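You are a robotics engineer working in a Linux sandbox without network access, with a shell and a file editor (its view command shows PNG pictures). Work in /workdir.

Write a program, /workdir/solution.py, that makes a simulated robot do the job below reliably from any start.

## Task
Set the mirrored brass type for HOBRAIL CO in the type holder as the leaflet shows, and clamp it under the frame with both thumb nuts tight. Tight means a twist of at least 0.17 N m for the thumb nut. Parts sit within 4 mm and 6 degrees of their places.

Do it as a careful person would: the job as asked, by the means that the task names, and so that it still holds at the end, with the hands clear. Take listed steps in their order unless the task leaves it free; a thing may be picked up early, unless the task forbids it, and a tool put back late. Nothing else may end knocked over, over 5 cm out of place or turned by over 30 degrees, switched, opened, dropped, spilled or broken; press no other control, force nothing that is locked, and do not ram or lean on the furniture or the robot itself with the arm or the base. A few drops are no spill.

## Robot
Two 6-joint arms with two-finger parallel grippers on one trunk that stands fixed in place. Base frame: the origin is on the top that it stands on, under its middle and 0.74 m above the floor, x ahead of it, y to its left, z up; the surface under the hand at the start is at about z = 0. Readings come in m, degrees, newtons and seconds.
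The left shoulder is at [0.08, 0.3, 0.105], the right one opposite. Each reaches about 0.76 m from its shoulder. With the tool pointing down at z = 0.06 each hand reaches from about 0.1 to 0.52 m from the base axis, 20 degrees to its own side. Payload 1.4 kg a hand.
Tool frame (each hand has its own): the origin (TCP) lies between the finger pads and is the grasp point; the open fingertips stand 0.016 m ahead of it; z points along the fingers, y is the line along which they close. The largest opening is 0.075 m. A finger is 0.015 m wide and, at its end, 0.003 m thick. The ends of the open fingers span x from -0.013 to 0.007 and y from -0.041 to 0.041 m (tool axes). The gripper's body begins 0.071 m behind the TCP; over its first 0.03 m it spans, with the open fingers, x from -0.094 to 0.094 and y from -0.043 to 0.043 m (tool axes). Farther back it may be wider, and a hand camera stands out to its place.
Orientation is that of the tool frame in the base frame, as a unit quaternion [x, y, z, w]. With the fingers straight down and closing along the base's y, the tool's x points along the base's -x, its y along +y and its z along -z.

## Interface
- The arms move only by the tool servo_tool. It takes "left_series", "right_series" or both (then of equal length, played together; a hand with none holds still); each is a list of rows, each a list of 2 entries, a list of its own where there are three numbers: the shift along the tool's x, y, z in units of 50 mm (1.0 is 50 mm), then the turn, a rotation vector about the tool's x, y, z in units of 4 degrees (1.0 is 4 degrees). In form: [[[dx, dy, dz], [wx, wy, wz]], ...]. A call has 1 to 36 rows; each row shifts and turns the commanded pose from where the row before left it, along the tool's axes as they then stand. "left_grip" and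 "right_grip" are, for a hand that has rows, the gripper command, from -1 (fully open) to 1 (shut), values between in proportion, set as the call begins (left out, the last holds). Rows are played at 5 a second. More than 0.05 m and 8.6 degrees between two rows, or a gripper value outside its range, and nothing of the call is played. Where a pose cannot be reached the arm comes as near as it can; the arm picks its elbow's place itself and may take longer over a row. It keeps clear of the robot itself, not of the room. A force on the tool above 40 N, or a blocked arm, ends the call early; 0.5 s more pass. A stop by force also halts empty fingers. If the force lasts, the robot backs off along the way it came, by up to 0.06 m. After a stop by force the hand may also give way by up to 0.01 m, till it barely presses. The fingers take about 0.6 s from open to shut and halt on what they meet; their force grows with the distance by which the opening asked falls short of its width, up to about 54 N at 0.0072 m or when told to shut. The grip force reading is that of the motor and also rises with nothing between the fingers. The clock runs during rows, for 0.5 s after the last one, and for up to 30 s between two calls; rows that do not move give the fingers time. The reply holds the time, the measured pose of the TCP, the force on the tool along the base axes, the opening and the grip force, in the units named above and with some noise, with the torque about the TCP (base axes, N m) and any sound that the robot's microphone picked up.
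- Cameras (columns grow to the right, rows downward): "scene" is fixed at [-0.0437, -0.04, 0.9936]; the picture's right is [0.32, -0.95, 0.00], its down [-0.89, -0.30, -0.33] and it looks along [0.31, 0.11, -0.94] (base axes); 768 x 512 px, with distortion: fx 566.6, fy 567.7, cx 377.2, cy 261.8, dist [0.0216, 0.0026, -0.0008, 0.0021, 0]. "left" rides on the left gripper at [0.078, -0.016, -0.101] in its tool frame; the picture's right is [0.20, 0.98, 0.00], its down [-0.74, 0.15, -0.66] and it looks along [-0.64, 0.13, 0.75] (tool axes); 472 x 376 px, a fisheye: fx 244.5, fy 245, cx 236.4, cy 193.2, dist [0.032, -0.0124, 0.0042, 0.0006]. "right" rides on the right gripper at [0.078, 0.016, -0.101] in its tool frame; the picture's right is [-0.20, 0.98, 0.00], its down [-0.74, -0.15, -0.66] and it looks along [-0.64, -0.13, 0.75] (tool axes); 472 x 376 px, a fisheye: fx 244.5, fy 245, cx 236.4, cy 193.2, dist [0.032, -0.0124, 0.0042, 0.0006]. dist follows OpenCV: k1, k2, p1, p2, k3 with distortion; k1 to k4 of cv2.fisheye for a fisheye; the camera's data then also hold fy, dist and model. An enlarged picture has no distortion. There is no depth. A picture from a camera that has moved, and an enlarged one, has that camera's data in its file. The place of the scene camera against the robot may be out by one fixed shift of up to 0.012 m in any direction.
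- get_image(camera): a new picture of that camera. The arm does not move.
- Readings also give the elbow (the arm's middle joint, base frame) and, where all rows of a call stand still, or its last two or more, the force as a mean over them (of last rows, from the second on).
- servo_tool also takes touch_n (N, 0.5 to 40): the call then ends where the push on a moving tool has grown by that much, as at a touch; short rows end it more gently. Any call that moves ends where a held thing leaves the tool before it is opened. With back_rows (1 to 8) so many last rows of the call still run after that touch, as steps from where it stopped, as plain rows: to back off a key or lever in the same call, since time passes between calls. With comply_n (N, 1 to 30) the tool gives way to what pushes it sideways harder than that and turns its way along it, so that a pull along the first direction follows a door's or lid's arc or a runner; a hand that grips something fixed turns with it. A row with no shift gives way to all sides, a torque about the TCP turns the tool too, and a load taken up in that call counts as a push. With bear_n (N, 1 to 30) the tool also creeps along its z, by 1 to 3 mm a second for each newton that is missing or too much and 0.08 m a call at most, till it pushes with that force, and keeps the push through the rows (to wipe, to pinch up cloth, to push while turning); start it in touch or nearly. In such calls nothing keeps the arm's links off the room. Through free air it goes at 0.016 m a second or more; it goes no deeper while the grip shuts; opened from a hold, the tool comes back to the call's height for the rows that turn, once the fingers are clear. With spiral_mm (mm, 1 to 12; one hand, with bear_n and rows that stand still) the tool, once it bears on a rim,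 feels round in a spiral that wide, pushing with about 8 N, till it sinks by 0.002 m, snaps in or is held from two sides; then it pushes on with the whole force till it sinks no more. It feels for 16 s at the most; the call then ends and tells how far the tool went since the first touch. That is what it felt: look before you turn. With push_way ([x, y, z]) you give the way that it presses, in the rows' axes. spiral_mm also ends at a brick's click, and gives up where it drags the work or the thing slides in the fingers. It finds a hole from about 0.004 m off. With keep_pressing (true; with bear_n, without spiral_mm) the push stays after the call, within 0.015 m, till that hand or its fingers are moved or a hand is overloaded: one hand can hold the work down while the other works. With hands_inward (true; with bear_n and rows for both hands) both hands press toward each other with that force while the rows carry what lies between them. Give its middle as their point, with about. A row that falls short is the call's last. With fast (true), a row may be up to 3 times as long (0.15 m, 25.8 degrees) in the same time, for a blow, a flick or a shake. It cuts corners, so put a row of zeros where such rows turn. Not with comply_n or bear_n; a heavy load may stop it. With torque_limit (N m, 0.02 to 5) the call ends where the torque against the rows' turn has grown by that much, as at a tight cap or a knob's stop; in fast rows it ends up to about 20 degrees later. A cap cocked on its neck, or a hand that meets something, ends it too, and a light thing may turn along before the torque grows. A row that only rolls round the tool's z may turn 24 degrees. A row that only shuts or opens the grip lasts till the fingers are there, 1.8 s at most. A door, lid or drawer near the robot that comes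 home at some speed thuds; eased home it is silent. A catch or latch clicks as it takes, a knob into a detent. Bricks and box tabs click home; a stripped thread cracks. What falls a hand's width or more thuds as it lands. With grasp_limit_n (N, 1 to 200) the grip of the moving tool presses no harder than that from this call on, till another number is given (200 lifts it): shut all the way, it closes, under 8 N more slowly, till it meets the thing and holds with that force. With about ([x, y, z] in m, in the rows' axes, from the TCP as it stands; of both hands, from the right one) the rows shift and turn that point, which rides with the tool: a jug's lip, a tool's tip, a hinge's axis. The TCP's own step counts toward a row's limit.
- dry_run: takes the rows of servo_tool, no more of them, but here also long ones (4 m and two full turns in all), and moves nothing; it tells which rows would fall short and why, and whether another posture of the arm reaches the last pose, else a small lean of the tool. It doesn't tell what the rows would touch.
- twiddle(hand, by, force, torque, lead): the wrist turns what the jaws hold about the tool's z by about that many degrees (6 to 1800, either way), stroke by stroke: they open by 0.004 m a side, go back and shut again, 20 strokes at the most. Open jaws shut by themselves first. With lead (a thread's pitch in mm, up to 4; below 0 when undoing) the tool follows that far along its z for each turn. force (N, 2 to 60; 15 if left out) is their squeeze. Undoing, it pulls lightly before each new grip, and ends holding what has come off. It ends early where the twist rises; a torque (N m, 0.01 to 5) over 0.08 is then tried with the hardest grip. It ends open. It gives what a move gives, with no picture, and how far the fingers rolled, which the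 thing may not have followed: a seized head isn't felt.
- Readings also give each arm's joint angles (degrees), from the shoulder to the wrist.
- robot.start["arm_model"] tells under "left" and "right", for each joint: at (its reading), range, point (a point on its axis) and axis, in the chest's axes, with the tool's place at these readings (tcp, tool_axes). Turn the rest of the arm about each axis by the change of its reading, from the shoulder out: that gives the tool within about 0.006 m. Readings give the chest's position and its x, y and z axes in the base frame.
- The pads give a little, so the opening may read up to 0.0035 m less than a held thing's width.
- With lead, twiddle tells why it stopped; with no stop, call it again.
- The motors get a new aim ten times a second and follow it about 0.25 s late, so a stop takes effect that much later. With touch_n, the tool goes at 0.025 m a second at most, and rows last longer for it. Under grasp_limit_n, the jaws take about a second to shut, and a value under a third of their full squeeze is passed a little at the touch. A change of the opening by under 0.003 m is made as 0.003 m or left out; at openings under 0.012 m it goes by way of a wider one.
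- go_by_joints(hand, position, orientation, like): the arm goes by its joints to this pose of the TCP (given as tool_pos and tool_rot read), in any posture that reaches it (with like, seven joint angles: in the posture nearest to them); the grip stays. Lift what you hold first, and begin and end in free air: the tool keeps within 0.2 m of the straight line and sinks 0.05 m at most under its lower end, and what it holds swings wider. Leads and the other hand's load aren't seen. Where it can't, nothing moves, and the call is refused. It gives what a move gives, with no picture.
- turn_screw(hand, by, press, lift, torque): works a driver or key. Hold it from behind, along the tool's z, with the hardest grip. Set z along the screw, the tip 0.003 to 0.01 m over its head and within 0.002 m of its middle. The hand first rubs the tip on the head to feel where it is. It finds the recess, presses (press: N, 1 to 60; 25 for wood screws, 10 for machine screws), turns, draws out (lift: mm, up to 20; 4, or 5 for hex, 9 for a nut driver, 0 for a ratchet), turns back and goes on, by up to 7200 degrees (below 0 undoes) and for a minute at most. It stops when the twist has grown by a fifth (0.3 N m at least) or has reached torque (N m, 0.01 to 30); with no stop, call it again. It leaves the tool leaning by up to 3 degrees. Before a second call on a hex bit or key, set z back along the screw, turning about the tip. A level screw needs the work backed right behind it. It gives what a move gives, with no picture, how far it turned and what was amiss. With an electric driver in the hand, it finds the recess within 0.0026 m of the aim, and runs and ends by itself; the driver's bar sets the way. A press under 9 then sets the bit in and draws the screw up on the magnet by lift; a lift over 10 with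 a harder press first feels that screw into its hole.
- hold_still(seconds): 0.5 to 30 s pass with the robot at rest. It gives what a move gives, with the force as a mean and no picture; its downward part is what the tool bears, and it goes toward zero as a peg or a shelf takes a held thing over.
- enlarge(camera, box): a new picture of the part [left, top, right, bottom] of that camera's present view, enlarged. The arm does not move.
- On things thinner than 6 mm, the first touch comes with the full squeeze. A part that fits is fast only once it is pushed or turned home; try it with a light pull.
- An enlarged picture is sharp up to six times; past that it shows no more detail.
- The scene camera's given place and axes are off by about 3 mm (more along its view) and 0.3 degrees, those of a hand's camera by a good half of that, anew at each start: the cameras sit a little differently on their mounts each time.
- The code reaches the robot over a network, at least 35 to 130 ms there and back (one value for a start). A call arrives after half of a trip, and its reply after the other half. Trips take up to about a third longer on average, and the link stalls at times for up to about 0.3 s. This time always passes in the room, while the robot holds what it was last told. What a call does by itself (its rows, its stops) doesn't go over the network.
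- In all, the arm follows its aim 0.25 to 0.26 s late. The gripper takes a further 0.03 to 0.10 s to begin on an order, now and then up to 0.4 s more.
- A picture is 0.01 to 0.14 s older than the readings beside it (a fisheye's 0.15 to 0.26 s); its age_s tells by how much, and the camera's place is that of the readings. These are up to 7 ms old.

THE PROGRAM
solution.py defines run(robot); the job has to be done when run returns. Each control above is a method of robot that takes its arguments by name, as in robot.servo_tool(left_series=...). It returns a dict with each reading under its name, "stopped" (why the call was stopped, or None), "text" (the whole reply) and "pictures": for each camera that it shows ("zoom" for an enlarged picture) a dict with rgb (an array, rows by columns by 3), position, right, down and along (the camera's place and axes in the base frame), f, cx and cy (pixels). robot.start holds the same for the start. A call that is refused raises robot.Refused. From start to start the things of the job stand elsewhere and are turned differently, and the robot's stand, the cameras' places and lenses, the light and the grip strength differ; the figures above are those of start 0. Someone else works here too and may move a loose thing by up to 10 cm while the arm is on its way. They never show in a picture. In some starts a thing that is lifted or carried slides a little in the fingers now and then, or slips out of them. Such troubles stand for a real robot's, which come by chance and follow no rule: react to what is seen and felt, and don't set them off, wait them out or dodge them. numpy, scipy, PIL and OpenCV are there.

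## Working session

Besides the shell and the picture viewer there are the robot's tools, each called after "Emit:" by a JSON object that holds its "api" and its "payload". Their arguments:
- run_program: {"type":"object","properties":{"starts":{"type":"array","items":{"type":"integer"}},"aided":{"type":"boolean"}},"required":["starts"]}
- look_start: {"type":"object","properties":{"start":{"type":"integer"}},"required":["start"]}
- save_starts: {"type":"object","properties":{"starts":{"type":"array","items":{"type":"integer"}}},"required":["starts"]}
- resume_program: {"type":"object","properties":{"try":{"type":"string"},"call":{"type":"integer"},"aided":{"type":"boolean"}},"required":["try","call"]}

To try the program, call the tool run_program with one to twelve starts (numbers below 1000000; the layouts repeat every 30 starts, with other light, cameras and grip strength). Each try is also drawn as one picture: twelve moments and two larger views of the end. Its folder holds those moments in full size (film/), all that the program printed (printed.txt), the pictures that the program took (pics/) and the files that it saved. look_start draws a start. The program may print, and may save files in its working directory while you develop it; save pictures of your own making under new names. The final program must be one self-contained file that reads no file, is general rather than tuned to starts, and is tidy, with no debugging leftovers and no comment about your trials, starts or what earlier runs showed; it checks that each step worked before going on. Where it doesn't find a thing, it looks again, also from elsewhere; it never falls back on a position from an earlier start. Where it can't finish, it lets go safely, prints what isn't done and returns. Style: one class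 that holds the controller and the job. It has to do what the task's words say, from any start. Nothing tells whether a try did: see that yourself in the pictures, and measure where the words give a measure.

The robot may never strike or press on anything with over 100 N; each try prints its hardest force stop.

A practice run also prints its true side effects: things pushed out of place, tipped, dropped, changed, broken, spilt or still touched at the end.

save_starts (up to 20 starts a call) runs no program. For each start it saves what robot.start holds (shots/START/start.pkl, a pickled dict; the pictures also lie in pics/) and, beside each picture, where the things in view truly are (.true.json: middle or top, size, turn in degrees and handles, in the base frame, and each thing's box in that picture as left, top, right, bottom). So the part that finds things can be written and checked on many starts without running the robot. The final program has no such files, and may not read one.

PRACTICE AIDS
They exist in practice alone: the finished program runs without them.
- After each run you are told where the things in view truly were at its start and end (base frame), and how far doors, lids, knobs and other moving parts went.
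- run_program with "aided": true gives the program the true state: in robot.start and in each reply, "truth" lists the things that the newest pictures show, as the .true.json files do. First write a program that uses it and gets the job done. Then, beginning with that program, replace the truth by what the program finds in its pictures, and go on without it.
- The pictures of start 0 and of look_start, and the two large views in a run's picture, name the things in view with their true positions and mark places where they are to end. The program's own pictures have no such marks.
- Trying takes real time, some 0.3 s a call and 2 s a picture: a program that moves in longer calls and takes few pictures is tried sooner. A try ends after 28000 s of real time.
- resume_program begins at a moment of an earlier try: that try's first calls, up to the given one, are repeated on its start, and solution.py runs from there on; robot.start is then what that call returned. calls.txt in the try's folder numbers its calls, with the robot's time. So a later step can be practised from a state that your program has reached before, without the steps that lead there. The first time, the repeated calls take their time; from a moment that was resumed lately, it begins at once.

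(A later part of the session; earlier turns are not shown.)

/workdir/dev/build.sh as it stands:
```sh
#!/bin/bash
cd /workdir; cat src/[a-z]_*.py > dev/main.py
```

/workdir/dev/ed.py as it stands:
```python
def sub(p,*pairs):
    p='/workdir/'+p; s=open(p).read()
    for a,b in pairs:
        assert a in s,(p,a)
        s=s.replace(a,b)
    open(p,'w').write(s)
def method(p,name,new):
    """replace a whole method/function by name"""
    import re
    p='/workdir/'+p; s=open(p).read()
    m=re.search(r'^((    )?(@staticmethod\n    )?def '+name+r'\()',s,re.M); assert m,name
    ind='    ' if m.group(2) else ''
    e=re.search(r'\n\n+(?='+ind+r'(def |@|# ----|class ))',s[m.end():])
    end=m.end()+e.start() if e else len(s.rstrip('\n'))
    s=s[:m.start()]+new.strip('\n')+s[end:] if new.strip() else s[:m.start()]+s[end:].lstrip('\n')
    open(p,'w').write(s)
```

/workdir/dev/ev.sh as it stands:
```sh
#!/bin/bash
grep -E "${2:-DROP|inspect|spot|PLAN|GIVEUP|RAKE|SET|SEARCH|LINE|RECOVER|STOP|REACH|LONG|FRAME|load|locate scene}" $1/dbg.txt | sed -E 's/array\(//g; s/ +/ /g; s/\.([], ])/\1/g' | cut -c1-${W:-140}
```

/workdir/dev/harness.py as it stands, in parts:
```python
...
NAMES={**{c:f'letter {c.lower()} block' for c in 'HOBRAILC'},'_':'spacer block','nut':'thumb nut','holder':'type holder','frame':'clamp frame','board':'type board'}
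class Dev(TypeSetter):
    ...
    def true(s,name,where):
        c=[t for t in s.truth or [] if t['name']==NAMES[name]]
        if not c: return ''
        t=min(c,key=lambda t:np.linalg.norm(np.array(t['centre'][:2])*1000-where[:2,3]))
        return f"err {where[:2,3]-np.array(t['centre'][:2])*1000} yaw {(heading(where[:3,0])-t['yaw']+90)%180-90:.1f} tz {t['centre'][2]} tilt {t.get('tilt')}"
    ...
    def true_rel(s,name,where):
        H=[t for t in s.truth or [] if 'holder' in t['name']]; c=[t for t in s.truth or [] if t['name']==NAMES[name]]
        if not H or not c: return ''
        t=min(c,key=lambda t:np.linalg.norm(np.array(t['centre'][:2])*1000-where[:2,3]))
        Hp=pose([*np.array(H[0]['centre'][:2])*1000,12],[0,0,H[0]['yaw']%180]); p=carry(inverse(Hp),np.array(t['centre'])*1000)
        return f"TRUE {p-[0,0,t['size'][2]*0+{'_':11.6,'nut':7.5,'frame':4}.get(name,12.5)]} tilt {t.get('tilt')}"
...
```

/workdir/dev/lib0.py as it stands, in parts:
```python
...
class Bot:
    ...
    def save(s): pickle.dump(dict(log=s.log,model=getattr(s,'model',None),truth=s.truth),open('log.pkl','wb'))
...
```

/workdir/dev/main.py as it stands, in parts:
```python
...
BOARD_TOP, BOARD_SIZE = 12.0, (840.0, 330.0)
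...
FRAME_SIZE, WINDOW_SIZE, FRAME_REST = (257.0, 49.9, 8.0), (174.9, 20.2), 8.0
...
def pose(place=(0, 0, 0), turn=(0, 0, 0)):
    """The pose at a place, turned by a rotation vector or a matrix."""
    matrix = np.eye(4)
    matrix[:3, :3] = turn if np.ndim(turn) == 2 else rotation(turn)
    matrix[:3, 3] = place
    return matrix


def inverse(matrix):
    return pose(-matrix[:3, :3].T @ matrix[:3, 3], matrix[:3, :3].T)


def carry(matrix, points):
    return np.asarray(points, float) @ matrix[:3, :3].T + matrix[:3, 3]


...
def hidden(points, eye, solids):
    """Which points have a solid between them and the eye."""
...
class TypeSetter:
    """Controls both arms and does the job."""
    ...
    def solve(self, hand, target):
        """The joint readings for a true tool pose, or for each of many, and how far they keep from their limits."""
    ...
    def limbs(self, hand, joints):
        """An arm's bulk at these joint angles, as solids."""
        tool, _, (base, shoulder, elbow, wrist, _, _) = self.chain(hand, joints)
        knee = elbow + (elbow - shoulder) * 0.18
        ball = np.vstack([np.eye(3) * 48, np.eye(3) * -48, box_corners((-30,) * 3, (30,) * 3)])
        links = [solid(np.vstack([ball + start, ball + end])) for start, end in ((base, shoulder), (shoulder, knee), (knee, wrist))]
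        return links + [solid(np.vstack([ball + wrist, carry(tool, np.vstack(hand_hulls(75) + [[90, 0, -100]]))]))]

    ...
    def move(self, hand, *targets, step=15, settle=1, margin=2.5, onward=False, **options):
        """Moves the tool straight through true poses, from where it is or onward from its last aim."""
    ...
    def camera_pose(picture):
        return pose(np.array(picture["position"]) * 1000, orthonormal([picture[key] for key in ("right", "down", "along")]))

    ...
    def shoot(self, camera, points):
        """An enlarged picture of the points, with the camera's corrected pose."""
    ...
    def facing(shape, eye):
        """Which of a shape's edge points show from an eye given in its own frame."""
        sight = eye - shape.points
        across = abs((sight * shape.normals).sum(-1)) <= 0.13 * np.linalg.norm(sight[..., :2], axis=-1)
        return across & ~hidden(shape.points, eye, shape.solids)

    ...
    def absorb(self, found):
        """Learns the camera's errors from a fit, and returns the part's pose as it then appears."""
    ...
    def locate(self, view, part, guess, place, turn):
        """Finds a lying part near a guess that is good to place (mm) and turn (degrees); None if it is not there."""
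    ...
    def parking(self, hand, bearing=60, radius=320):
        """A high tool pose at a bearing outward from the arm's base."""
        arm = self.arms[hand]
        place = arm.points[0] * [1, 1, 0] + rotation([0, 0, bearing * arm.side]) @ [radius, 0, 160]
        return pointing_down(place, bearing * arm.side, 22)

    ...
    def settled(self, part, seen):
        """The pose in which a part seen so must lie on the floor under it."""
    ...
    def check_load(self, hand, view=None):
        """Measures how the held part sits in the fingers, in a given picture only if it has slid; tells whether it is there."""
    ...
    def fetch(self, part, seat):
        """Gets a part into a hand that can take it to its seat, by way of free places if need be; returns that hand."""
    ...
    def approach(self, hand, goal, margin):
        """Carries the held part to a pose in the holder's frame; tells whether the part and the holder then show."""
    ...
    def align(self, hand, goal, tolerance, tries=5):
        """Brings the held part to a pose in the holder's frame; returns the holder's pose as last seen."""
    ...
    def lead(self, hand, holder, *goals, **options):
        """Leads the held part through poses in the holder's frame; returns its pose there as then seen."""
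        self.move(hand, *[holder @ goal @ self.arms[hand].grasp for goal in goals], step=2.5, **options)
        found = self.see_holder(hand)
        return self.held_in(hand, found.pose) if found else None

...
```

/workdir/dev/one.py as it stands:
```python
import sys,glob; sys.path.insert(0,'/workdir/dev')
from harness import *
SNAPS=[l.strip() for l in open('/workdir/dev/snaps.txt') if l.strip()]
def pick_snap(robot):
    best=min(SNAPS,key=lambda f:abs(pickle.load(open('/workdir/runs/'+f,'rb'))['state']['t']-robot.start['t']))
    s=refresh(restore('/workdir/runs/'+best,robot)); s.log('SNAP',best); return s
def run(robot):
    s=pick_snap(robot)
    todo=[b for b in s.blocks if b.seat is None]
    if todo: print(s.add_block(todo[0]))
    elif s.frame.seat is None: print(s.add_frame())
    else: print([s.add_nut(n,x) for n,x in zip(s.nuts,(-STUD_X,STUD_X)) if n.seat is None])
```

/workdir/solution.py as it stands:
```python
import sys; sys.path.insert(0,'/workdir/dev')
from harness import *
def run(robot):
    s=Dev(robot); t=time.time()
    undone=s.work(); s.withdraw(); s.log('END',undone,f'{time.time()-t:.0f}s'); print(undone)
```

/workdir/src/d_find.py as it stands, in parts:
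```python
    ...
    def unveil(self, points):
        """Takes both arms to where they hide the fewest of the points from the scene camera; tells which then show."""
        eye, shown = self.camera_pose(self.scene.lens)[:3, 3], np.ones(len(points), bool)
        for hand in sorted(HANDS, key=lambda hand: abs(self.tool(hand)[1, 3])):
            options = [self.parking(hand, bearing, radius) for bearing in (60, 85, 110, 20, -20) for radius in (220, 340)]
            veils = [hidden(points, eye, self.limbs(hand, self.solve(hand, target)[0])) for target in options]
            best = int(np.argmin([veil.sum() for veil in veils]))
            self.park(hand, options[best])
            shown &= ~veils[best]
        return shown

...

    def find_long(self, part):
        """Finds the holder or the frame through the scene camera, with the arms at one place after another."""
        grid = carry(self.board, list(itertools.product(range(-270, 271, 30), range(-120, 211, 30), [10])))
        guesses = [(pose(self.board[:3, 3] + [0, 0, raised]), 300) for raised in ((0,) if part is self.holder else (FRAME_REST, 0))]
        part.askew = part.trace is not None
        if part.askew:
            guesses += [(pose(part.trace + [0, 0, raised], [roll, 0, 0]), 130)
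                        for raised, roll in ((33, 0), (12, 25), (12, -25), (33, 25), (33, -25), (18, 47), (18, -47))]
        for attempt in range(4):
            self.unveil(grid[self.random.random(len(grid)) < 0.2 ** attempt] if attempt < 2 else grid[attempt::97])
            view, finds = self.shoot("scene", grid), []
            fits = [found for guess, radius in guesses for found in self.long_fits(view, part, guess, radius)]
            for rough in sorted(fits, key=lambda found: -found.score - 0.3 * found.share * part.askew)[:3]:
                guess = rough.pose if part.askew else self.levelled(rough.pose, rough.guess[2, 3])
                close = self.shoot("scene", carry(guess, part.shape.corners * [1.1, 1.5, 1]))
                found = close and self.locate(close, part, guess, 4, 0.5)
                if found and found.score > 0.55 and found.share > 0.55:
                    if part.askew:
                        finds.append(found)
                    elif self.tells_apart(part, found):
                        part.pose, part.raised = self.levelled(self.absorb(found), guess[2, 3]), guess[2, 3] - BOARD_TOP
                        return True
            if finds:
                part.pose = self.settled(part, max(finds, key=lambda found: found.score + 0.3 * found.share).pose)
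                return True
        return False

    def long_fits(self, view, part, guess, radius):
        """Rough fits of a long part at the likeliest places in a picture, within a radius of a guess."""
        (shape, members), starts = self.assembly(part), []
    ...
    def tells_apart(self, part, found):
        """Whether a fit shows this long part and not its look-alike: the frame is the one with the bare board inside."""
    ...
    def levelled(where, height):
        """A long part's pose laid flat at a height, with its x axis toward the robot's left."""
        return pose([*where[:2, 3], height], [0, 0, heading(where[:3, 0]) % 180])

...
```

```bash
cd /workdir && export OMP_NUM_THREADS=1 && cat > dev/t_veil2.py <<'E'
import sys,glob,json; sys.path.insert(0,'/workdir/dev')
from harness import *
for n in (7,34,65,92,104,106,108):
    st=pickle.load(open(f'shots/{n}/start.pkl','rb')); s=TypeSetter(Record(start=st))
    T=json.load(open(f'shots/{n}/pics/000_scene.true.json')); T=T if isinstance(T,list) else T.get('things',T)
    eye=s.camera_pose(s.scene.lens)[:3,3]; h='left' if eye[1]>0 else 'right'
    for name in ('holder','frame'):
        t=[t for t in T if NAMES[name]==t['name']]
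        P=pose([*np.array(t[0]['centre'][:2])*1000,12+8*(name=='frame')],[0,0,t[0]['yaw']]); sh=s.shapes[name]
        pts=carry(P,sh.points[s.facing(sh,carry(inverse(P),eye))]); R=[]
        for b in (-50,-20,0,20,40,60,85,110):
            for r in (170,220,340,420):
                j,sl=s.solve(h,s.parking(h,b,r))
                if sl>4: R.append((round(1-hidden(pts,eye,s.limbs(h,j)).mean(),2),b,r))
        R.sort(reverse=True)
        if [r for r in R if r[1]==60 and r[2]==340][0][0]<.9: print(n,name,[tuple(map(float,r)) for r in R[:5]])
E
python3 dev/t_veil2.py | sed 's/\.0//g'; python3 - <<'E'
from PIL import Image
ims=[Image.open(f'/workdir/shots/{n}/pics/000_scene.png').resize((480,320)) for n in (65,92,106)]
o=Image.new('RGB',(1440,320))
for k,i in enumerate(ims): o.paste(i,(480*k,0))
o.save('/tmp/f.png')
E
```

```text
7 holder [(1, 110, 420), (1, 85, 420), (1, 60, 420), (1, 40, 420), (1, 20, 420)]
7 frame [(1, 110, 420), (1, 110, 340), (1, 85, 420), (1, 85, 220), (1, 85, 170)]
34 holder [(0.77, 60, 420), (0.76, 85, 420), (0.73, 40, 420), (0.66, 20, 420), (0.61, 110, 420)]
34 frame [(0.68, 40, 220), (0.65, 60, 220), (0.63, -50, 420), (0.6, 20, 220), (0.58, -50, 340)]
65 holder [(1, 110, 420), (1, 85, 420), (1, 60, 420), (1, 40, 420), (0.89, 20, 420)]
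65 frame [(1, 110, 420), (1, 110, 340), (1, 85, 420), (1, 60, 420), (0.97, 40, 420)]
92 holder [(0.89, 60, 420), (0.88, 85, 420), (0.88, 40, 420), (0.87, 60, 340), (0.86, 40, 340)]
92 frame [(0.71, 60, 420), (0.69, 40, 420), (0.68, 85, 420), (0.65, 20, 420), (0.59, 60, 340)]
104 frame [(1, 110, 420), (1, 85, 420), (1, 60, 420), (1, 40, 420), (1, 20, 420)]
106 frame [(0.89, 40, 220), (0.89, 0, 220), (0.87, 20, 220), (0.86, 60, 220), (0.7, -20, 220)]
108 frame [(1, 110, 420), (1, 110, 340), (1, 85, 420), (1, 60, 420), (1, 40, 420)]
```

View /tmp/f.png

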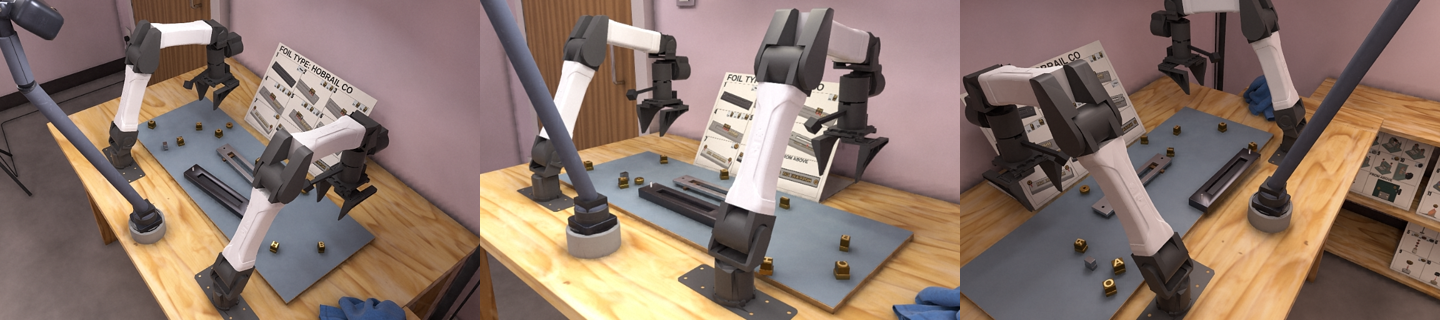

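```bash
cd /workdir && W=150 dev/ev.sh runs/050_start36 " at \[|load|SLID|locate (l|r)|PLAN|GIVE|LINE" | awk '{c=substr($1,2)+0; if (c>610 && c<720)  print}' | cut -d' ' -f1,3- | head -64
```

```text
[611 at [75.5 -0 19.6] [0.1 2.4 0.3] F [-0.2, 1.1, -1.4] TRUE [74.72 -0.62 16.5 ] tilt 1
[613 at [75.4 0.1 19.4] [0.2 2.3 0.2] F [-1.0, 2.1, 5.5] TRUE [75.68 -0.9 16.5 ] tilt 1
[617 LINE True H 0.2,-0.5(0.9) O 0.3,-0.4(0.7) B 0.3,-0.7(1.3) R 0.3,-0.7(0.7) A 0.4,-0.6(1.0) I 0.4,-0.6(0.8) L 0.5,-1.0(1.0) _ 0.5,-1.1(1.0) 
[617 PLAN frame [389 90 20] ('left', 1, [ 0, 0, -1]), None) 0.1s
[620 278 locate left frame sc 0.78 sh 0.57 st 1.7 [ 0.2 -0.9 -0.5 -0.7 -0.3 -0.1] err [ 8.95 -0.82] yaw -0.2 tz 0.024 tilt 0
[622 279 locate left frame sc 0.80 sh 0.55 st 2.2 [ 0 0.9 0.3 -0.9 -0.2 -0.2] err [8.91 0.2 ] yaw -0.4 tz 0.024 tilt 0
[624 280 locate left frame sc 0.73 sh 0.51 st 1.7 [ 0.9 1.1 -0.7 -0.6 -0.2 0.3] err [9.73 1.4 ] yaw -0.0 tz 0.024 tilt 0
[626 281 locate left frame sc 0.74 sh 0.50 st 1.6 [-0.1 -0.5 -0 -0.7 -0.2 -0 ] err [9.55 0.91] yaw -0.1 tz 0.024 tilt 0
[630 load True w 49.6 F 53.8 in tool [-10.13 0.28 17.66] [-0.08 -0.93 0.18]
[632 load True w 49.6 F 53.9 in tool [-10.12 0.56 19.64] [ 0.16 0.17 -0.06]
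[633 at [-0.8 0.1 63.2] [ 0.2 -0.2 0.1] F [-0.9, -0.5, -1.8] TRUE [-0.69 1.24 65 ] tilt 1
[634 at [-0.8 0.1 63.1] [ 0.2 -0.2 0.1] F [-0.9, -0.5, -1.8] TRUE [-0.69 1.24 65 ] tilt 1
[636 at [-0.4 1 49.9] [0 0 0.2] F [-0.2, -0.2, -1.8] TRUE [ 0.55 1.92 51 ] tilt 1
[637 at [-0.4 1 49.7] [0 0 0.2] F [-0.2, -0.2, -1.8] TRUE [ 0.55 1.92 51 ] tilt 1
[639 at [-0.5 -0.7 40.5] [ 0.2 -0 0.1] F [-0.5, 0.0, -1.1] TRUE [ 0 0 42] tilt 1
[641 at [-0.5 -0.5 40.6] [ 0.2 -0 0.1] F [1.1, 0.6, -3.3] TRUE [ 0 0 42] tilt 1
[643 at [ 0.3 0.1 35 ] [-0 0 0] F [1.2, -1.2, 3.6] TRUE [ 0.28 0.96 37 ] tilt 0
[645 load True w 49.6 F 53.9 in tool [-9.83 0.73 20.13] [ 0.19 0.01 -0.2 ]
[646 at [ 2.1 1.4 35.9] [-0.6 -0.3 -0.1] F [-0.6, 0.1, -2.2] TRUE [ 2.75 2.33 38 ] tilt 0
[648 at [-1.7 -0.5 43.7] [ 0.1 0.6 -0.3] F [1.0, 0.1, -1.6] TRUE [-0.96 0.28 46 ] tilt 0
[650 at [-0.4 -1 42.7] [ 0.1 -0.6 0.1] F [0.0, -0.2, -1.5] TRUE [-0.96 0.28 44 ] tilt 0
[652 at [ 0.6 0.6 36.7] [-0.5 -0 0.1] F [1.3, -0.3, -1.0] TRUE [ 1.51 1.65 38 ] tilt 0
[654 at [ 1.2 1.1 37.8] [-0.4 -0 0 ] F [0.3, 0.2, -3.7] TRUE [ 0.55 1.92 40 ] tilt 0
[656 at [-0.8 -0.6 44.1] [ 0.5 -0.1 0.2] F [-0.1, 0.8, -1.4] TRUE [-0.96 0.28 45 ] tilt 0
[658 at [ 0.4 -0.3 34.9] [ 0.1 0.4 -0 ] F [0.3, -1.2, 1.5] TRUE [ 0.28 0.96 37 ] tilt 0
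[660 load True w 49.6 F 54.4 in tool [-9.93 0.69 19.9 ] [-0.03 -0.01 -0.14]
[661 at [ 1 0.5 38.5] [-0 0.2 -0.3] F [-0.8, -0.1, -2.6] TRUE [ 1.51 1.65 40 ] tilt 0
[663 at [-1.2 -0.9 43.5] [ 0.3 0.4 -0.3] F [-0.6, -0.2, -2.0] TRUE [-0.96 0.28 45 ] tilt 0
[665 at [ 1.3 -0.5 41.4] [-0.1 0.1 0.3] F [0.4, 0.0, -1.7] TRUE [ 1.24 0.69 43 ] tilt 0
[667 at [ 0.5 0.3 39.8] [-0.3 -0.2 0 ] F [-0.7, -0.1, -2.2] TRUE [ 0.28 0.96 42 ] tilt 0
[669 at [-1.1 -0.8 34.9] [-0 -0.4 0.3] F [-0.6, 0.5, 0.2] TRUE [-0.96 0.28 36 ] tilt 0
[671 load True w 49.6 F 54.0 in tool [-10.11 0.84 20.5 ] [ 0.15 0.25 -0.22]
[672 at [-2.1 -0.4 40.2] [ 0.6 -0.5 0.2] F [0.1, 0.0, -1.9] TRUE [-1.92 0.55 42 ] tilt 0
[674 at [-0.1 0.7 41.7] [ 0 0.3 -0.1] F [0.1, -0.1, -0.9] TRUE [ 0.55 1.92 44 ] tilt 0
[676 at [ 0.6 -0.1 41.7] [-0.3 -0 -0 ] F [-0.3, 0.1, -1.8] TRUE [ 1.24 0.69 44 ] tilt 0
[678 at [ 1.7 0.3 34.3] [-0.3 0 0.1] F [1.4, -0.5, 1.3] TRUE [ 2.47 1.37 37 ] tilt 0
[680 load True w 49.6 F 53.8 in tool [-9.9 0.46 20.31] [ 0.06 0.31 -0.12]
[681 at [ 1.5 0.9 38.6] [-0.3 -0.2 -0.1] F [1.3, -1.0, -2.0] TRUE [ 1.51 1.65 40 ] tilt 0
[683 at [-1.6 -0.2 42.1] [ 0.1 0.2 -0.3] F [-0.5, -0.4, -2.0] TRUE [-1.92 0.55 44 ] tilt 1
[685 at [-1.7 -0.7 40.4] [0.2 0 0.1] F [0.1, 0.2, -2.8] TRUE [-0.96 0.28 43 ] tilt 0
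[687 at [-1.7 -0.7 40.4] [ 0.2 -0 0.1] F [-1.4, -0.4, -2.0] TRUE [-0.96 0.28 43 ] tilt 0
[689 at [-0.5 -1.4 41.7] [-0.2 -0.6 0.2] F [0.9, 0.1, -1.5] TRUE [ 0 0 43] tilt 0
[691 at [ 0.1 -0.7 40.1] [ 0.4 -0.1 -0.3] F [-0.2, -0.3, -1.4] TRUE [ 0 0 42] tilt 0
[693 at [ 0.4 0.1 33.6] [-0.3 0.6 -0.1] F [0.5, -0.9, -0.5] TRUE [ 1.24 0.69 36 ] tilt 1
[695 load True w 49.6 F 53.9 in tool [-9.7 0.6 20.65] [-0.05 0.31 -0.11]
[696 at [ 1.1 -0.1 40.2] [-0.6 0.4 0.2] F [0.0, -0.4, -1.7] TRUE [ 1.24 0.69 42 ] tilt 1
[698 at [-0.5 -1.1 43.7] [0.1 0.5 0.1] F [0.4, -0.1, -2.3] TRUE [ 0 0 46] tilt 1
[700 at [ 0.5 -0.2 42.4] [-0.4 -0.4 0.1] F [-0.5, 0.1, -2.0] TRUE [ 0.28 0.96 44 ] tilt 1
[702 at [ 1.1 0.5 39.4] [-0.6 0.3 0.1] F [0.1, -0.2, -2.2] TRUE [ 1.51 1.65 42 ] tilt 0
[704 at [ 0.1 0.4 38.8] [ 0.3 -0.4 -0 ] F [-0.2, -0.7, -1.8] TRUE [ 0.28 0.96 41 ] tilt 0
[706 at [-0.7 1.2 38.6] [-0.3 0 -0.1] F [0.8, -0.9, -1.5] TRUE [-0.41 2.2 41 ] tilt 0
[708 at [-0.1 0.7 34.1] [-0 0.3 -0.3] F [-0.5, -0.4, 0.1] TRUE [-0.41 2.2 37 ] tilt 0
[710 load True w 49.6 F 53.5 in tool [-10.08 0.61 20.16] [-0.19 0.11 -0.17]
[711 at [ 0.2 1 41.4] [ 0.4 0.2 -0.3] F [0.6, 0.1, -2.8] TRUE [ 0.55 1.92 44 ] tilt 1
[713 at [ 0.3 -0.1 42 ] [ 0.2 0.3 -0.2] F [-1.0, 0.6, -1.9] TRUE [ 1.24 0.69 44 ] tilt 1
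[715 at [ 0.4 -0.6 34.7] [0.2 0.3 0.6] F [-0.4, -0.1, -0.4] TRUE [ 0.96 -0.28 37 ] tilt 0
[717 load True w 49.6 F 54.0 in tool [-10 0.77 20.45] [-0.16 0.35 -0.21]
[718 at [ 0.8 -0.5 39.7] [ 0.2 -0.3 0.5] F [-0.4, 0.4, -1.8] TRUE [ 1.24 0.69 42 ] tilt 1
```

```bash
cd /workdir && python3 - <<'E'
import sys; sys.path.insert(0,'dev')
from ed import *
sub('src/d_find.py',
('''            options = [self.parking(hand, bearing, radius) for bearing in (60, 85, 110, 20, -20) for radius in (220, 340)]
''','''            stands = [*itertools.product((60, 85, 110, 40, 20, -20), (220, 340)), (40, 420), (60, 420)]
            options = [self.parking(hand, bearing, radius) for bearing, radius in stands]
'''))
method('src/d_find.py','find_long','''
    def find_long(self, part):
        """Finds the holder or the frame through the scene camera, with the arms at one place after another."""
        grid = carry(self.board, list(itertools.product(range(-270, 271, 30), range(-120, 211, 30), [10])))
        guesses = [(pose(self.board[:3, 3] + [0, 0, raised]), 300) for raised in ((0,) if part is self.holder else (FRAME_REST, 0))]
        part.askew, wanted = part.trace is not None, grid
        if part.askew:
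            guesses += [(pose(part.trace + [0, 0, raised], [roll, 0, 0]), 130)
                        for raised, roll in ((33, 0), (12, 25), (12, -25), (33, 25), (33, -25), (18, 47), (18, -47))]
        for attempt, share in enumerate((0.75, 0.55, 0.55, 0.45, 0.3)):
            self.unveil(wanted)
            view = self.shoot("scene", grid)
            fits = [found for guess, radius in guesses for found in self.long_fits(view, part, guess, radius)]
            finds = [self.confirm(part, rough) for rough in sorted(fits, key=lambda found: -found.score - 0.2 * found.share)[:4]]
            best = max((found for found in finds if found), key=lambda found: found.score + 0.2 * found.share, default=None)
            if best is not None and best.share > share:
                part.raised = best.guess[2, 3] - BOARD_TOP
                part.pose = self.settled(part, best.pose) if part.askew else self.levelled(self.absorb(best), best.guess[2, 3])
                return True
            wanted = grid[self.random.random(len(grid)) < 0.03] if best is None or attempt == 1 else carry(best.pose, part.shape.points)
        return False

    def confirm(self, part, rough):
        """A close fit of a long part where a rough one has it; None if that doesn't bear it out."""
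        guess = rough.pose if part.askew else self.levelled(rough.pose, rough.guess[2, 3])
        view = self.shoot("scene", carry(guess, part.shape.corners * [1.1, 1.5, 1]))
        found = view and self.locate(view, part, guess, 4, 0.5)
        return found if found and found.score > max(0.55, 0.7 - 0.2 * found.share) and (part.askew or self.tells_apart(part, found)) else None
''')
E
dev/build.sh; grep -n "unveil" src/*.py | cut -c1-120; cat > dev/wig.py <<'E'
import sys,glob; sys.path.insert(0,'/workdir/dev')
from one import *
def run(robot):
    s=pick_snap(robot); f=s.frame
    h=s.fetch(f,pose([0,0,26])); arm=s.arms[h]
    def at(z,offset=(0,0),yaw=0): return pose([*offset,z],[0,0,yaw])
    s.approach(h,at(62),10); s.align(h,at(48),[2,2,3,1,1,.6])
    for off in [(0,0),(0,0),(0,0),(1.5,0),(-1.5,0),(0,1.5),(0,-1.5),(0,1),(0,-1),(2,2),(-2,-2),(0,0)]:
        H=s.align(h,at(40.5,off),[.9,.9,1.5,1,.6,.3],4); z=[]
        now=s.lead(h,H,at(31,off)); z.append(now[2,3])
        for r in (2.0,3.5):
            if now[2,3]<33: break
            now=s.lead(h,H,*[at(31,np.array(off)+r*np.array([np.cos(a),np.sin(a)]),r/5*np.sin(2.5*a)) for a in np.linspace(0,4*np.pi,17)],at(31,off),onward=True); z.append(now[2,3])
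        print(off,np.round(z,1),now[:2,3].round(1),s.true_rel('frame',H@now),s.state[h+'_force'],[t['centre'] for t in s.truth if 'holder' in t['name']])
        s.move(h,H@at(44,off)@arm.grasp,step=4,onward=True); s.check_load(h)
E
echo 050_start36/snap617.pkl >> dev/snaps.txt; sed -i '/039_start/d;/040_start/d' dev/snaps.txt; cp dev/wig.py solution.py
```

```text
src/d_find.py:70:    def unveil(self, points):
src/d_find.py:83:        self.unveil(np.array(list(itertools.product(range(130, 460, 30), range(-200, 380, 30), [20.0]))
src/d_find.py:101:            self.unveil(wanted)
src/d_find.py:316:            shown = self.unveil(unseen + [0, 0, 12])
```

Emit:
{"api": "resume_program", "payload": {"try": "050_start36", "call": 617, "aided": true}}

```text
start 36: the program ran to its end; ended at 1147 s after 187 calls; force stops 0; side effects: type frame is still touched; picture: runs/054_start36/film.png
truly, at the start (base frame, m): type holder middle [0.275, 0.116, 0.03], turned -74.0 degrees; letter h block middle [0.257, -0.207, 0.024], turned 28.0 degrees; letter o block middle [0.328, 0.426, 0.024], turned -132.0 degrees; letter b block middle [0.373, -0.259, 0.024], turned -8.0 degrees; letter r block middle [0.493, 0.362, 0.024], turned -152.0 degrees; letter a block middle [0.292, 0.316, 0.024], turned 96.0 degrees; letter i block middle [0.469, -0.084, 0.024], turned 80.0 degrees; letter l block middle [0.332, -0.122, 0.024], turned 25.0 degrees; spacer block middle [0.22, 0.302, 0.024], turned -107.0 degrees; letter c block middle [0.226, -0.258, 0.024], turned 47.0 degrees; letter o block middle [0.466, 0.16, 0.024], turned -179.0 degrees; clamp frame middle [0.38, 0.09, 0.024], turned -90.0 degrees; thumb nut middle [0.453, 0.209, 0.02],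 turned -28.0 degrees; thumb nut middle [0.48, -0.028, 0.02], turned -105.0 degrees; type board middle [0.345, 0.09, 0.01], turned -90.0 degrees; type leaflet middle [0.624, 0.192, 0.133], turned -90.0 degrees
truly, at the end (base frame, m): type holder middle [0.275, 0.115, 0.03], turned -74.0 degrees; letter h block middle [0.296, 0.041, 0.036], turned 106.0 degrees; letter o block middle [0.255, 0.188, 0.036], turned 106.0 degrees; letter b block middle [0.286, 0.077, 0.036], turned -74.0 degrees; letter r block middle [0.282, 0.092, 0.036], turned -74.0 degrees; letter a block middle [0.276, 0.111, 0.036], turned -74.0 degrees; letter i block middle [0.272, 0.127, 0.036], turned 106.0 degrees; letter l block middle [0.268, 0.14, 0.036], turned -74.0 degrees; spacer block middle [0.265, 0.153, 0.036], turned 106.0 degrees; letter c block middle [0.26, 0.168, 0.036], turned -75.0 degrees; letter o block middle [0.291, 0.059, 0.036], turned 106.0 degrees; clamp frame middle [0.274, 0.115, 0.058], turned -74.0 degrees; thumb nut middle [0.453, 0.209, 0.02], turned -28.0 degrees; thumb nut middle [0.48, -0.028, 0.02], turned -105.0 degrees; type board middle [0.345, 0.09, 0.01], turned -90.0 degrees; blue t-shirt middle [0.282, -0.519, 0.032], its own corners (two of the hem, then the upper outer ends) [[0.361, -0.515, 0.001], [0.289, -0.523, 0.001], [0.233, -0.421, 0.001], [0.337, -0.596, 0.001]], the middle of its top edge [0.198, -0.497, 0.005], 20% lying open
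(0, 0) [35.6 35.1 28.5] [ 0.5 -0.9] TRUE [ 0.96 -0.28 30.  ] tilt 0 [-0.7, -0.1, -2.9] [[0.275, 0.115, 0.03]]
(0, 0) [33.4 30.6] [ 0.5 -0.2] TRUE [ 0.96 -0.28 32.  ] tilt 1 [-0.6, 0.0, -2.4] [[0.275, 0.115, 0.03]]
(0, 0) [35.8 36.5 31.4] [ 1.  -1.1] TRUE [ 0.96 -0.28 32.  ] tilt 0 [-0.1, 0.6, -2.8] [[0.275, 0.115, 0.03]]
(1.5, 0) [33.9 33.4 31.7] [ 1.  -1.9] TRUE [ 0.96 -0.28 35.  ] tilt 0 [-0.3, 0.0, -2.5] [[0.275, 0.115, 0.03]]
(-1.5, 0) [34.  34.  34.1] [-0.9  0.2] TRUE [-0.69  1.24 37.  ] tilt 2 [-1.1, 0.9, -0.9] [[0.275, 0.115, 0.03]]
(0, 1.5) [34.9 34.2 30.6] [ 1.4 -1.3] TRUE [ 0.96 -0.28 32.  ] tilt 1 [-0.5, -0.5, -2.5] [[0.275, 0.115, 0.03]]
(0, -1.5) [36.4 36.4 31. ] [-0.7 -1.4] TRUE [-0.28 -0.96 32.  ] tilt 1 [0.6, 0.4, -2.3] [[0.275, 0.115, 0.03]]
(0, 1) [34.2 34.  34.6] [-1.3  1.7] TRUE [-1.37  2.47 36.  ] tilt 1 [0.1, 0.0, 0.9] [[0.275, 0.115, 0.03]]
(0, -1) [34.8 31.8] [-0.9 -1. ] TRUE [ 0.  0. 34.] tilt 1 [-0.8, 0.8, -1.6] [[0.275, 0.115, 0.03]]
(2, 2) [35.1 34.7 34.3] [ 0.6 -0.5] TRUE [ 0.28  0.96 36.  ] tilt 1 [0.1, 0.7, -0.9] [[0.275, 0.116, 0.03]]
(-2, -2) [37.  35.5 30.1] [-0.2 -1.5] TRUE [-0.28 -0.96 31.  ] tilt 1 [-0.5, 0.6, -2.2] [[0.275, 0.115, 0.03]]
(0, 0) [35.9 35.8 30. ] [0.6 0.1] TRUE [ 1.24  0.69 31.  ] tilt 0 [0.9, 0.6, -2.3] [[0.275, 0.115, 0.03]]
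```

```bash
cd /workdir && cat > dev/wig.py <<'E'
import sys,glob; sys.path.insert(0,'/workdir/dev')
from one import *
def run(robot):
    s=pick_snap(robot); f=s.frame; rng=np.random.default_rng(1)
    h=s.fetch(f,pose([0,0,26])); arm=s.arms[h]
    def at(z,offset=(0,0),yaw=0): return pose([*offset,z],[0,0,yaw])
    s.approach(h,at(62),10); s.align(h,at(48),[2,2,3,1,1,.6])
    V=[(3.5,31,.7),(3.5,28,.7),(5,31,.7),(3.5,31,1.5),(5,28,1.5),(4,33,1)]; R={v:[] for v in V}
    for k in range(7):
      for v in V:
        r,z,w=v; off=rng.normal(0,.8,2)
        H=s.align(h,at(40.5,off),[1,1,2,1,.6,.4],2)
        now=s.lead(h,H,at(z,off),*[at(z,off+r*np.array([np.cos(a),np.sin(a)]),w*np.sin(2.5*a)) for a in np.linspace(0,4*np.pi,17)],at(z,off),at(z-4,off))
        t=s.true_rel('frame',H@now).split(']')[0].split()[-1]
        R[v].append(f'{now[2,3]:.0f}/{float(t):.0f}')
        s.move(h,H@at(46,off)@arm.grasp,step=4,onward=True); s.check_load(h)
    for v in V: print(v,*R[v])
E
cp dev/wig.py solution.py
```

```text
(no output)
```

Emit:
{"api": "resume_program", "payload": {"try": "050_start36", "call": 617, "aided": true}}

```text
start 36: the program ran to its end; ended at 1502 s after 353 calls; force stops 0; side effects: type frame is still touched; picture: runs/055_start36/film.png
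truly, at the start (base frame, m): type holder middle [0.275, 0.116, 0.03], turned -74.0 degrees; letter h block middle [0.257, -0.207, 0.024], turned 28.0 degrees; letter o block middle [0.328, 0.426, 0.024], turned -132.0 degrees; letter b block middle [0.373, -0.259, 0.024], turned -8.0 degrees; letter r block middle [0.493, 0.362, 0.024], turned -152.0 degrees; letter a block middle [0.292, 0.316, 0.024], turned 96.0 degrees; letter i block middle [0.469, -0.084, 0.024], turned 80.0 degrees; letter l block middle [0.332, -0.122, 0.024], turned 25.0 degrees; spacer block middle [0.22, 0.302, 0.024], turned -107.0 degrees; letter c block middle [0.226, -0.258, 0.024], turned 47.0 degrees; letter o block middle [0.466, 0.16, 0.024], turned -179.0 degrees; clamp frame middle [0.38, 0.09, 0.024], turned -90.0 degrees; thumb nut middle [0.453, 0.209, 0.02], turned -28.0 degrees; thumb nut middle [0.48, -0.028, 0.02], turned -105.0 degrees; type board middle [0.345, 0.09, 0.01], turned -90.0 degrees; type leaflet middle [0.624, 0.192, 0.133], turned -90.0 degrees
truly, at the end (base frame, m): type holder middle [0.275, 0.116, 0.03], turned -74.0 degrees; letter h block middle [0.296, 0.041, 0.036], turned 105.0 degrees; letter o block middle [0.255, 0.189, 0.036], turned 106.0 degrees; letter b block middle [0.286, 0.077, 0.036], turned -74.0 degrees; letter r block middle [0.282, 0.093, 0.036], turned -74.0 degrees; letter a block middle [0.276, 0.112, 0.036], turned -74.0 degrees; letter i block middle [0.272, 0.128, 0.036], turned 106.0 degrees; letter l block middle [0.268, 0.141, 0.036], turned -74.0 degrees; spacer block middle [0.264, 0.154, 0.036], turned 106.0 degrees; letter c block middle [0.26, 0.169, 0.036], turned -74.0 degrees; letter o block middle [0.291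, 0.06, 0.036], turned 106.0 degrees; clamp frame middle [0.273, 0.118, 0.06], turned -74.0 degrees; thumb nut middle [0.453, 0.209, 0.02], turned -28.0 degrees; thumb nut middle [0.48, -0.028, 0.02], turned -105.0 degrees; type board middle [0.345, 0.09, 0.01], turned -90.0 degrees; blue t-shirt middle [0.282, -0.519, 0.032], its own corners (two of the hem, then the upper outer ends) [[0.361, -0.515, 0.001], [0.289, -0.523, 0.001], [0.233, -0.421, 0.001], [0.337, -0.596, 0.001]], the middle of its top edge [0.198, -0.497, 0.005], 20% lying open
(3.5, 31, 0.7) 28/27 29/30 38/37 28/31 34/37 30/31 30/32
(3.5, 28, 0.7) 26/28 34/36 25/24 27/28 24/26 35/36 35/37
(5, 31, 0.7) 30/31 29/31 30/31 30/31 28/28 34/37 29/31
(3.5, 31, 1.5) 30/32 34/32 30/30 30/31 29/31 37/36 37/37
(5, 28, 1.5) 26/28 37/36 27/31 32/34 27/29 29/31 27/26
(4, 33, 1) 32/35 29/28 31/33 31/33 35/37 29/29 33/32
```

```bash
cd /workdir && ls dev src && wc -l src/*.py && cat src/f_job.py
```

```text
dev:
__pycache__
a.png
b.png
ba.py
ba2.py
ba3.py
bench.py
blocks.pkl
build.sh
drop.py
drop2.py
drop3.py
ed.py
err2_11.pkl
err2_3.pkl
err2_4.pkl
err_11.pkl
err_3.pkl
err_4.pkl
ev.sh
fit1.py
fit2.py
fit3.py
fit4.py
fit5.py
fit6.py
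fit7.py
fit8.py
fit_11.pkl
fit_3.pkl
fit_4.pkl
frac.txt
full.py
geo0.py
harness.py
issues.sh
last_good.py
lib0.py
main.py
o.png
one.py
s.png
seed.txt
sheet.py
sheet0.png
sheet1.png
show.sh
snaps.txt
sp.pkl
spot_009_start0.png
spot_009_start14.png
src_bak1
src_bak2
src_bak3
src_bak4
src_rough
sum.sh
t.png
t_col.py
t_e.py
t_faint.py
t_k.py
t_nut.py
t_one.py
t_p.py
t_p2.py
t_perch.py
t_r.py
t_sp.py
t_sp2.py
t_spot.py
t_tiles.py
t_veil.py
t_veil2.py
v1.py
vis.py
wig.py

src:
a_head.py
b_arm.py
c_vision.py
d_find.py
e_plan.py
f_job.py
g_nuts.py
h_run.py
   358 src/a_head.py
   195 src/b_arm.py
   281 src/c_vision.py
   367 src/d_find.py
   362 src/e_plan.py
   184 src/f_job.py
    95 src/g_nuts.py
   141 src/h_run.py
  1983 total
    # ---- Working in the holder ----

    def see_holder(self, hand, margin=10, learn=False, bare=False):
        """A fit of the holder, bare or with what is set in it, through this hand's camera; None if it is not where it was."""
        holder = self.holder
        shape, members = (holder.shape, [holder]) if bare else self.assembly(holder)
        view = self.shoot(hand, self.around(hand, holder, holder.pose, margin))
        if view and self.arms[hand].load is not None and not self.check_load(hand, view):
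            return None
        found = view and self.best_fit(view, shape, holder.pose, self.view_spread(view, holder.pose, 1 + learn, 0.3),
                                       view.blockers + self.obstacles(*members), [self.arms[hand].holder_seen])
        if not found or found.score < 0.42 or found.strain > 7:
            return None
        if learn:
            found.pose = self.absorb(found)
            holder.pose = self.levelled(found.pose, BOARD_TOP)
        self.arms[hand].holder_seen = found.pose
        return found

    def approach(self, hand, goal, margin):
        """Carries the held part to a pose in the holder's frame; tells whether the part and the holder then show."""
        arm = self.arms[hand]
        for _ in range(2):
            self.travel(hand, self.holder.pose @ goal @ arm.grasp, 100 if arm.load.shape.small else 115)
            if not self.check_load(hand):
                return False
            if self.see_holder(hand, margin, learn=arm.load.shape.small):
                return True
            if not self.find_long(self.holder):
                return False
            self.make_way(hand)
        return False

    def held_in(self, hand, frame):
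        """The pose of the held part in another pose's frame."""
        return inverse(frame) @ self.tool(hand) @ inverse(self.arms[hand].grasp)

    def align(self, hand, goal, tolerance, tries=5):
        """Brings the held part to a pose in the holder's frame; returns the holder's pose as last seen."""
        for attempt in range(tries):
            found = self.see_holder(hand)
            if not found:
                return None
            if attempt == tries - 1 or (abs(difference(goal, self.held_in(hand, found.pose))) < tolerance).all():
                return found.pose
            self.move(hand, found.pose @ goal @ self.arms[hand].grasp, step=8)

    def lead(self, hand, holder, *goals, **options):
        """Leads the held part through poses in the holder's frame; returns its pose there as then seen."""
        self.move(hand, *[holder @ goal @ self.arms[hand].grasp for goal in goals], step=2.5, **options)
        found = self.see_holder(hand)
        return self.held_in(hand, found.pose) if found else None

    def line_end(self):
        """Where the set line ends, and where it would end without gaps."""
        done = [block for block in self.blocks if block.seat is not None]
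        packed = sum(block.shape.width for block in done) - SLOT_SIZE[0] / 2
        return max(packed, done[-1].seat[0, 3] + done[-1].shape.width / 2) if done else packed, packed

    @staticmethod
    def in_slot(x, y=0.0, z=SLOT_FLOOR, roll=0.0, pitch=0.0):
        """A block's pose in the holder's frame."""
        return pose([x, y, z], rotation([roll, pitch, 0]) @ rotation([0, 0, 180]))

    def tip_in(self, hand, start, entry, side):
        """Tips the held block into the slot, one edge first; returns the holder's pose if the block got in."""
        at, rim, roll, offset, pitch = self.in_slot, HOLDER_SIZE[2], 12 * side, 3 * side, 2 * (entry != start)
        holder = self.align(hand, at(start, offset, 29, roll), [2.5, 1.3, 2, 2, 2, 1])
        if holder is None:
            return None
        low = rim - 1.5
        now = self.lead(hand, holder, at(entry, offset, 28.5, roll, pitch), at(entry, offset, low, roll, pitch))
        while now is not None and now[2, 3] > rim - 0.3 and low > rim - 6:
            low -= 2
            now = self.lead(hand, holder, at(entry, offset, low, roll, pitch), onward=True)
        across = at(entry, -9 * side, low - 1, roll, pitch)
        now = self.lead(hand, holder, across, across, at(entry, -8 * side, low - 6, roll * 0.8, pitch),
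                        at(entry, -3 * side, low - 9, 0, 2), at(entry, 0, low - 12, 0, 2), onward=True)
        if now is not None and now[2, 3] > rim - 4 and abs(now[1, 3]) < 1.5:
            shake = [at(start + x, y, low - 15, 0, 2) for x, y in ((0, 4), (2, 0), (0, -4), (-2, 0), (0, 0))]
            now = self.lead(hand, holder, *shake, onward=True)
        if now is not None and now[2, 3] < rim - 3 and abs(now[1, 3]) < 1.8:
            return holder
        self.move(hand, holder @ at(start, 0, 38) @ self.arms[hand].grasp, step=5, onward=True)
        return None

    def set_block(self, hand, block, attempt):
        """Puts the held block in the slot and slides it against the line."""
        arm, half, at = self.arms[hand], block.shape.width / 2, self.in_slot
        end, packed = self.line_end()
        home, tight = packed + half, SLOT_SIZE[0] / 2 - end - 2 * half < 14
        start = end + half + (5 if tight else 8)

        def ease(side):
            return min(7, self.solve(hand, self.holder.pose @ at(home, 0, HOLDER_SIZE[2], 12 * side) @ arm.grasp)[1])

        side = max((1, -1) if attempt % 2 else (-1, 1), key=ease)
        if not self.approach(hand, at(start, 3 * side, 60, 12 * side), 60):
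            return False
        if not 11 < carry(arm.grasp, TIP)[2] < 21 or arm.grasp[2, 2] > -0.75:
            return False
        self.move(hand, self.holder.pose @ at(start, 3 * side, 44, 12 * side) @ arm.grasp, step=8)
        if self.align(hand, at(start, 3 * side, 43, 12 * side), [2.5, 2.5, 4, 2, 2, 1.5]) is None:
            return False
        holder = self.tip_in(hand, start, home - 5 if tight else start, side)
        if holder is None:
            return False
        height, before = SLOT_FLOOR + 4.5, np.inf
        for push in (8, 12, 16, 20):
            now = self.lead(hand, holder, at(home - push, 0, height, 0, 3), onward=True)
            if now is None or now[0, 3] < home + 1.3 or now[0, 3] > before - 0.5:
                break
            height, before = height + np.clip(SLOT_FLOOR + 4.5 - now[2, 3], -3, 2), now[0, 3]
        now = self.lead(hand, holder, *[at(home - push - 3, 0, SLOT_FLOOR - depth, 0, 3) for depth in (5, 1)], onward=True)
        if now is None or now[2, 3] > SLOT_FLOOR + 7.5 or abs(now[1, 3]) > 1.8 or now[0, 3] > end + half + 10:
            self.move(hand, holder @ at(start, 0, 45) @ arm.grasp, step=5, onward=True)
            return False
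        block.seat = at(end + half)
        self.release(hand, HEAD_DEPTH)
        return True

    def measure_line(self, hand):
        """Measures how the set blocks stand, as far as they show from where the hand is; tells whether the newest does."""
        seen = self.see_holder(hand, 130, learn=True, bare=True) or self.see_holder(hand, 130, learn=True)
        if not seen:
            return False
        line, view = [block for block in self.blocks if block.seat is not None], seen.view
        widths = np.array([block.shape.width + 0.04 for block in line])
        homes = np.cumsum(widths) - widths / 2 + 0.2 - SLOT_SIZE[0] / 2
        slacks, shows = [], False
        for block, home in zip(line, homes):
            slack, occluders = block.seat[0, 3] - home, view.blockers + self.obstacles(*line)
            occluders += [planes for other in line if other is not block for planes in placed(other.shape.solids, seen.pose @ other.seat)]
            guesses = [seen.pose @ self.in_slot(home + offset) for offset in np.arange(0, slack + (14 if block is line[-1] else 3), 3.5)]
            fits = [self.fit(view, block.shape, guess, spread_along(guess, [2, 0.6, 0.2, 0.2, 0.2, 1.5]), occluders) for guess in guesses]
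            found = max((found for found in fits if found and found.share > 0.25), key=self.judge, default=None)
            shows = found is not None and self.judge(found) > 0.55
            if shows:
                where = inverse(seen.pose) @ found.pose
                slack, block.seat = where[0, 3] - home, pose([*where[:2, 3], SLOT_FLOOR], [0, 0, heading(where[:3, 0])])
            slacks.append(slack)
        # No block stands farther from its place than the one after it, and hairline gaps are none.
        gaps = np.diff(np.minimum.accumulate(slacks[::-1])[::-1].clip(0), prepend=0)
        for block, x in zip(line, homes + np.cumsum(gaps * (gaps > 1.3))):
            block.seat[0, 3] = x
        return shows

    def check_line(self, hand, newest):
        """Looks, from elsewhere if need be, whether the newest block stands in the line."""
        self.shift(hand, [0, 0, 40], **{hand + "_grip": -1})
        for _ in range(3):
            if self.measure_line(hand):
                return True
            views = list(self.vantages(hand, self.whereabouts(newest)[:3, 3], (125,), 12))
            if views:
                self.travel(hand, views[self.random.integers(len(views))], 120)
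        self.lose(newest, self.whereabouts(newest)[:3, 3])
        newest.seat = None
        return False

    def set_frame(self, hand):
        """Lowers the held frame over the studs and the type, feeling again wherever it sits on them."""
        arm, seat = self.arms[hand], HOLDER_SIZE[2]

        def at(z, offset=(0, 0)):
            return pose([*offset, z])

        if not self.approach(hand, at(62), 10) or self.align(hand, at(48), [2, 2, 3, 1, 1, 0.6]) is None:
            return False
        for attempt in range(12):
            offset = self.random.normal(0, 0.8, 2) * (attempt > 3)
            holder = self.align(hand, at(40.5, offset), [0.7, 0.6, 1.5, 1, 0.6, 0.25], 6)
            now = holder if holder is None else self.lead(hand, holder, at(31, offset))
            if now is None:
                return False
            if now[2, 3] < STUD_TOP - 2.5:
                now = self.lead(hand, holder, at(seat - 4, offset), onward=True)
                if now is not None and now[2, 3] < seat + 6.5:
                    self.frame.seat = at(seat)
                    self.release(hand, FRAME_SIZE[1])
                    return True
            self.move(hand, holder @ at(42, offset) @ arm.grasp, step=4, onward=True)
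            self.check_load(hand)
        return False
```

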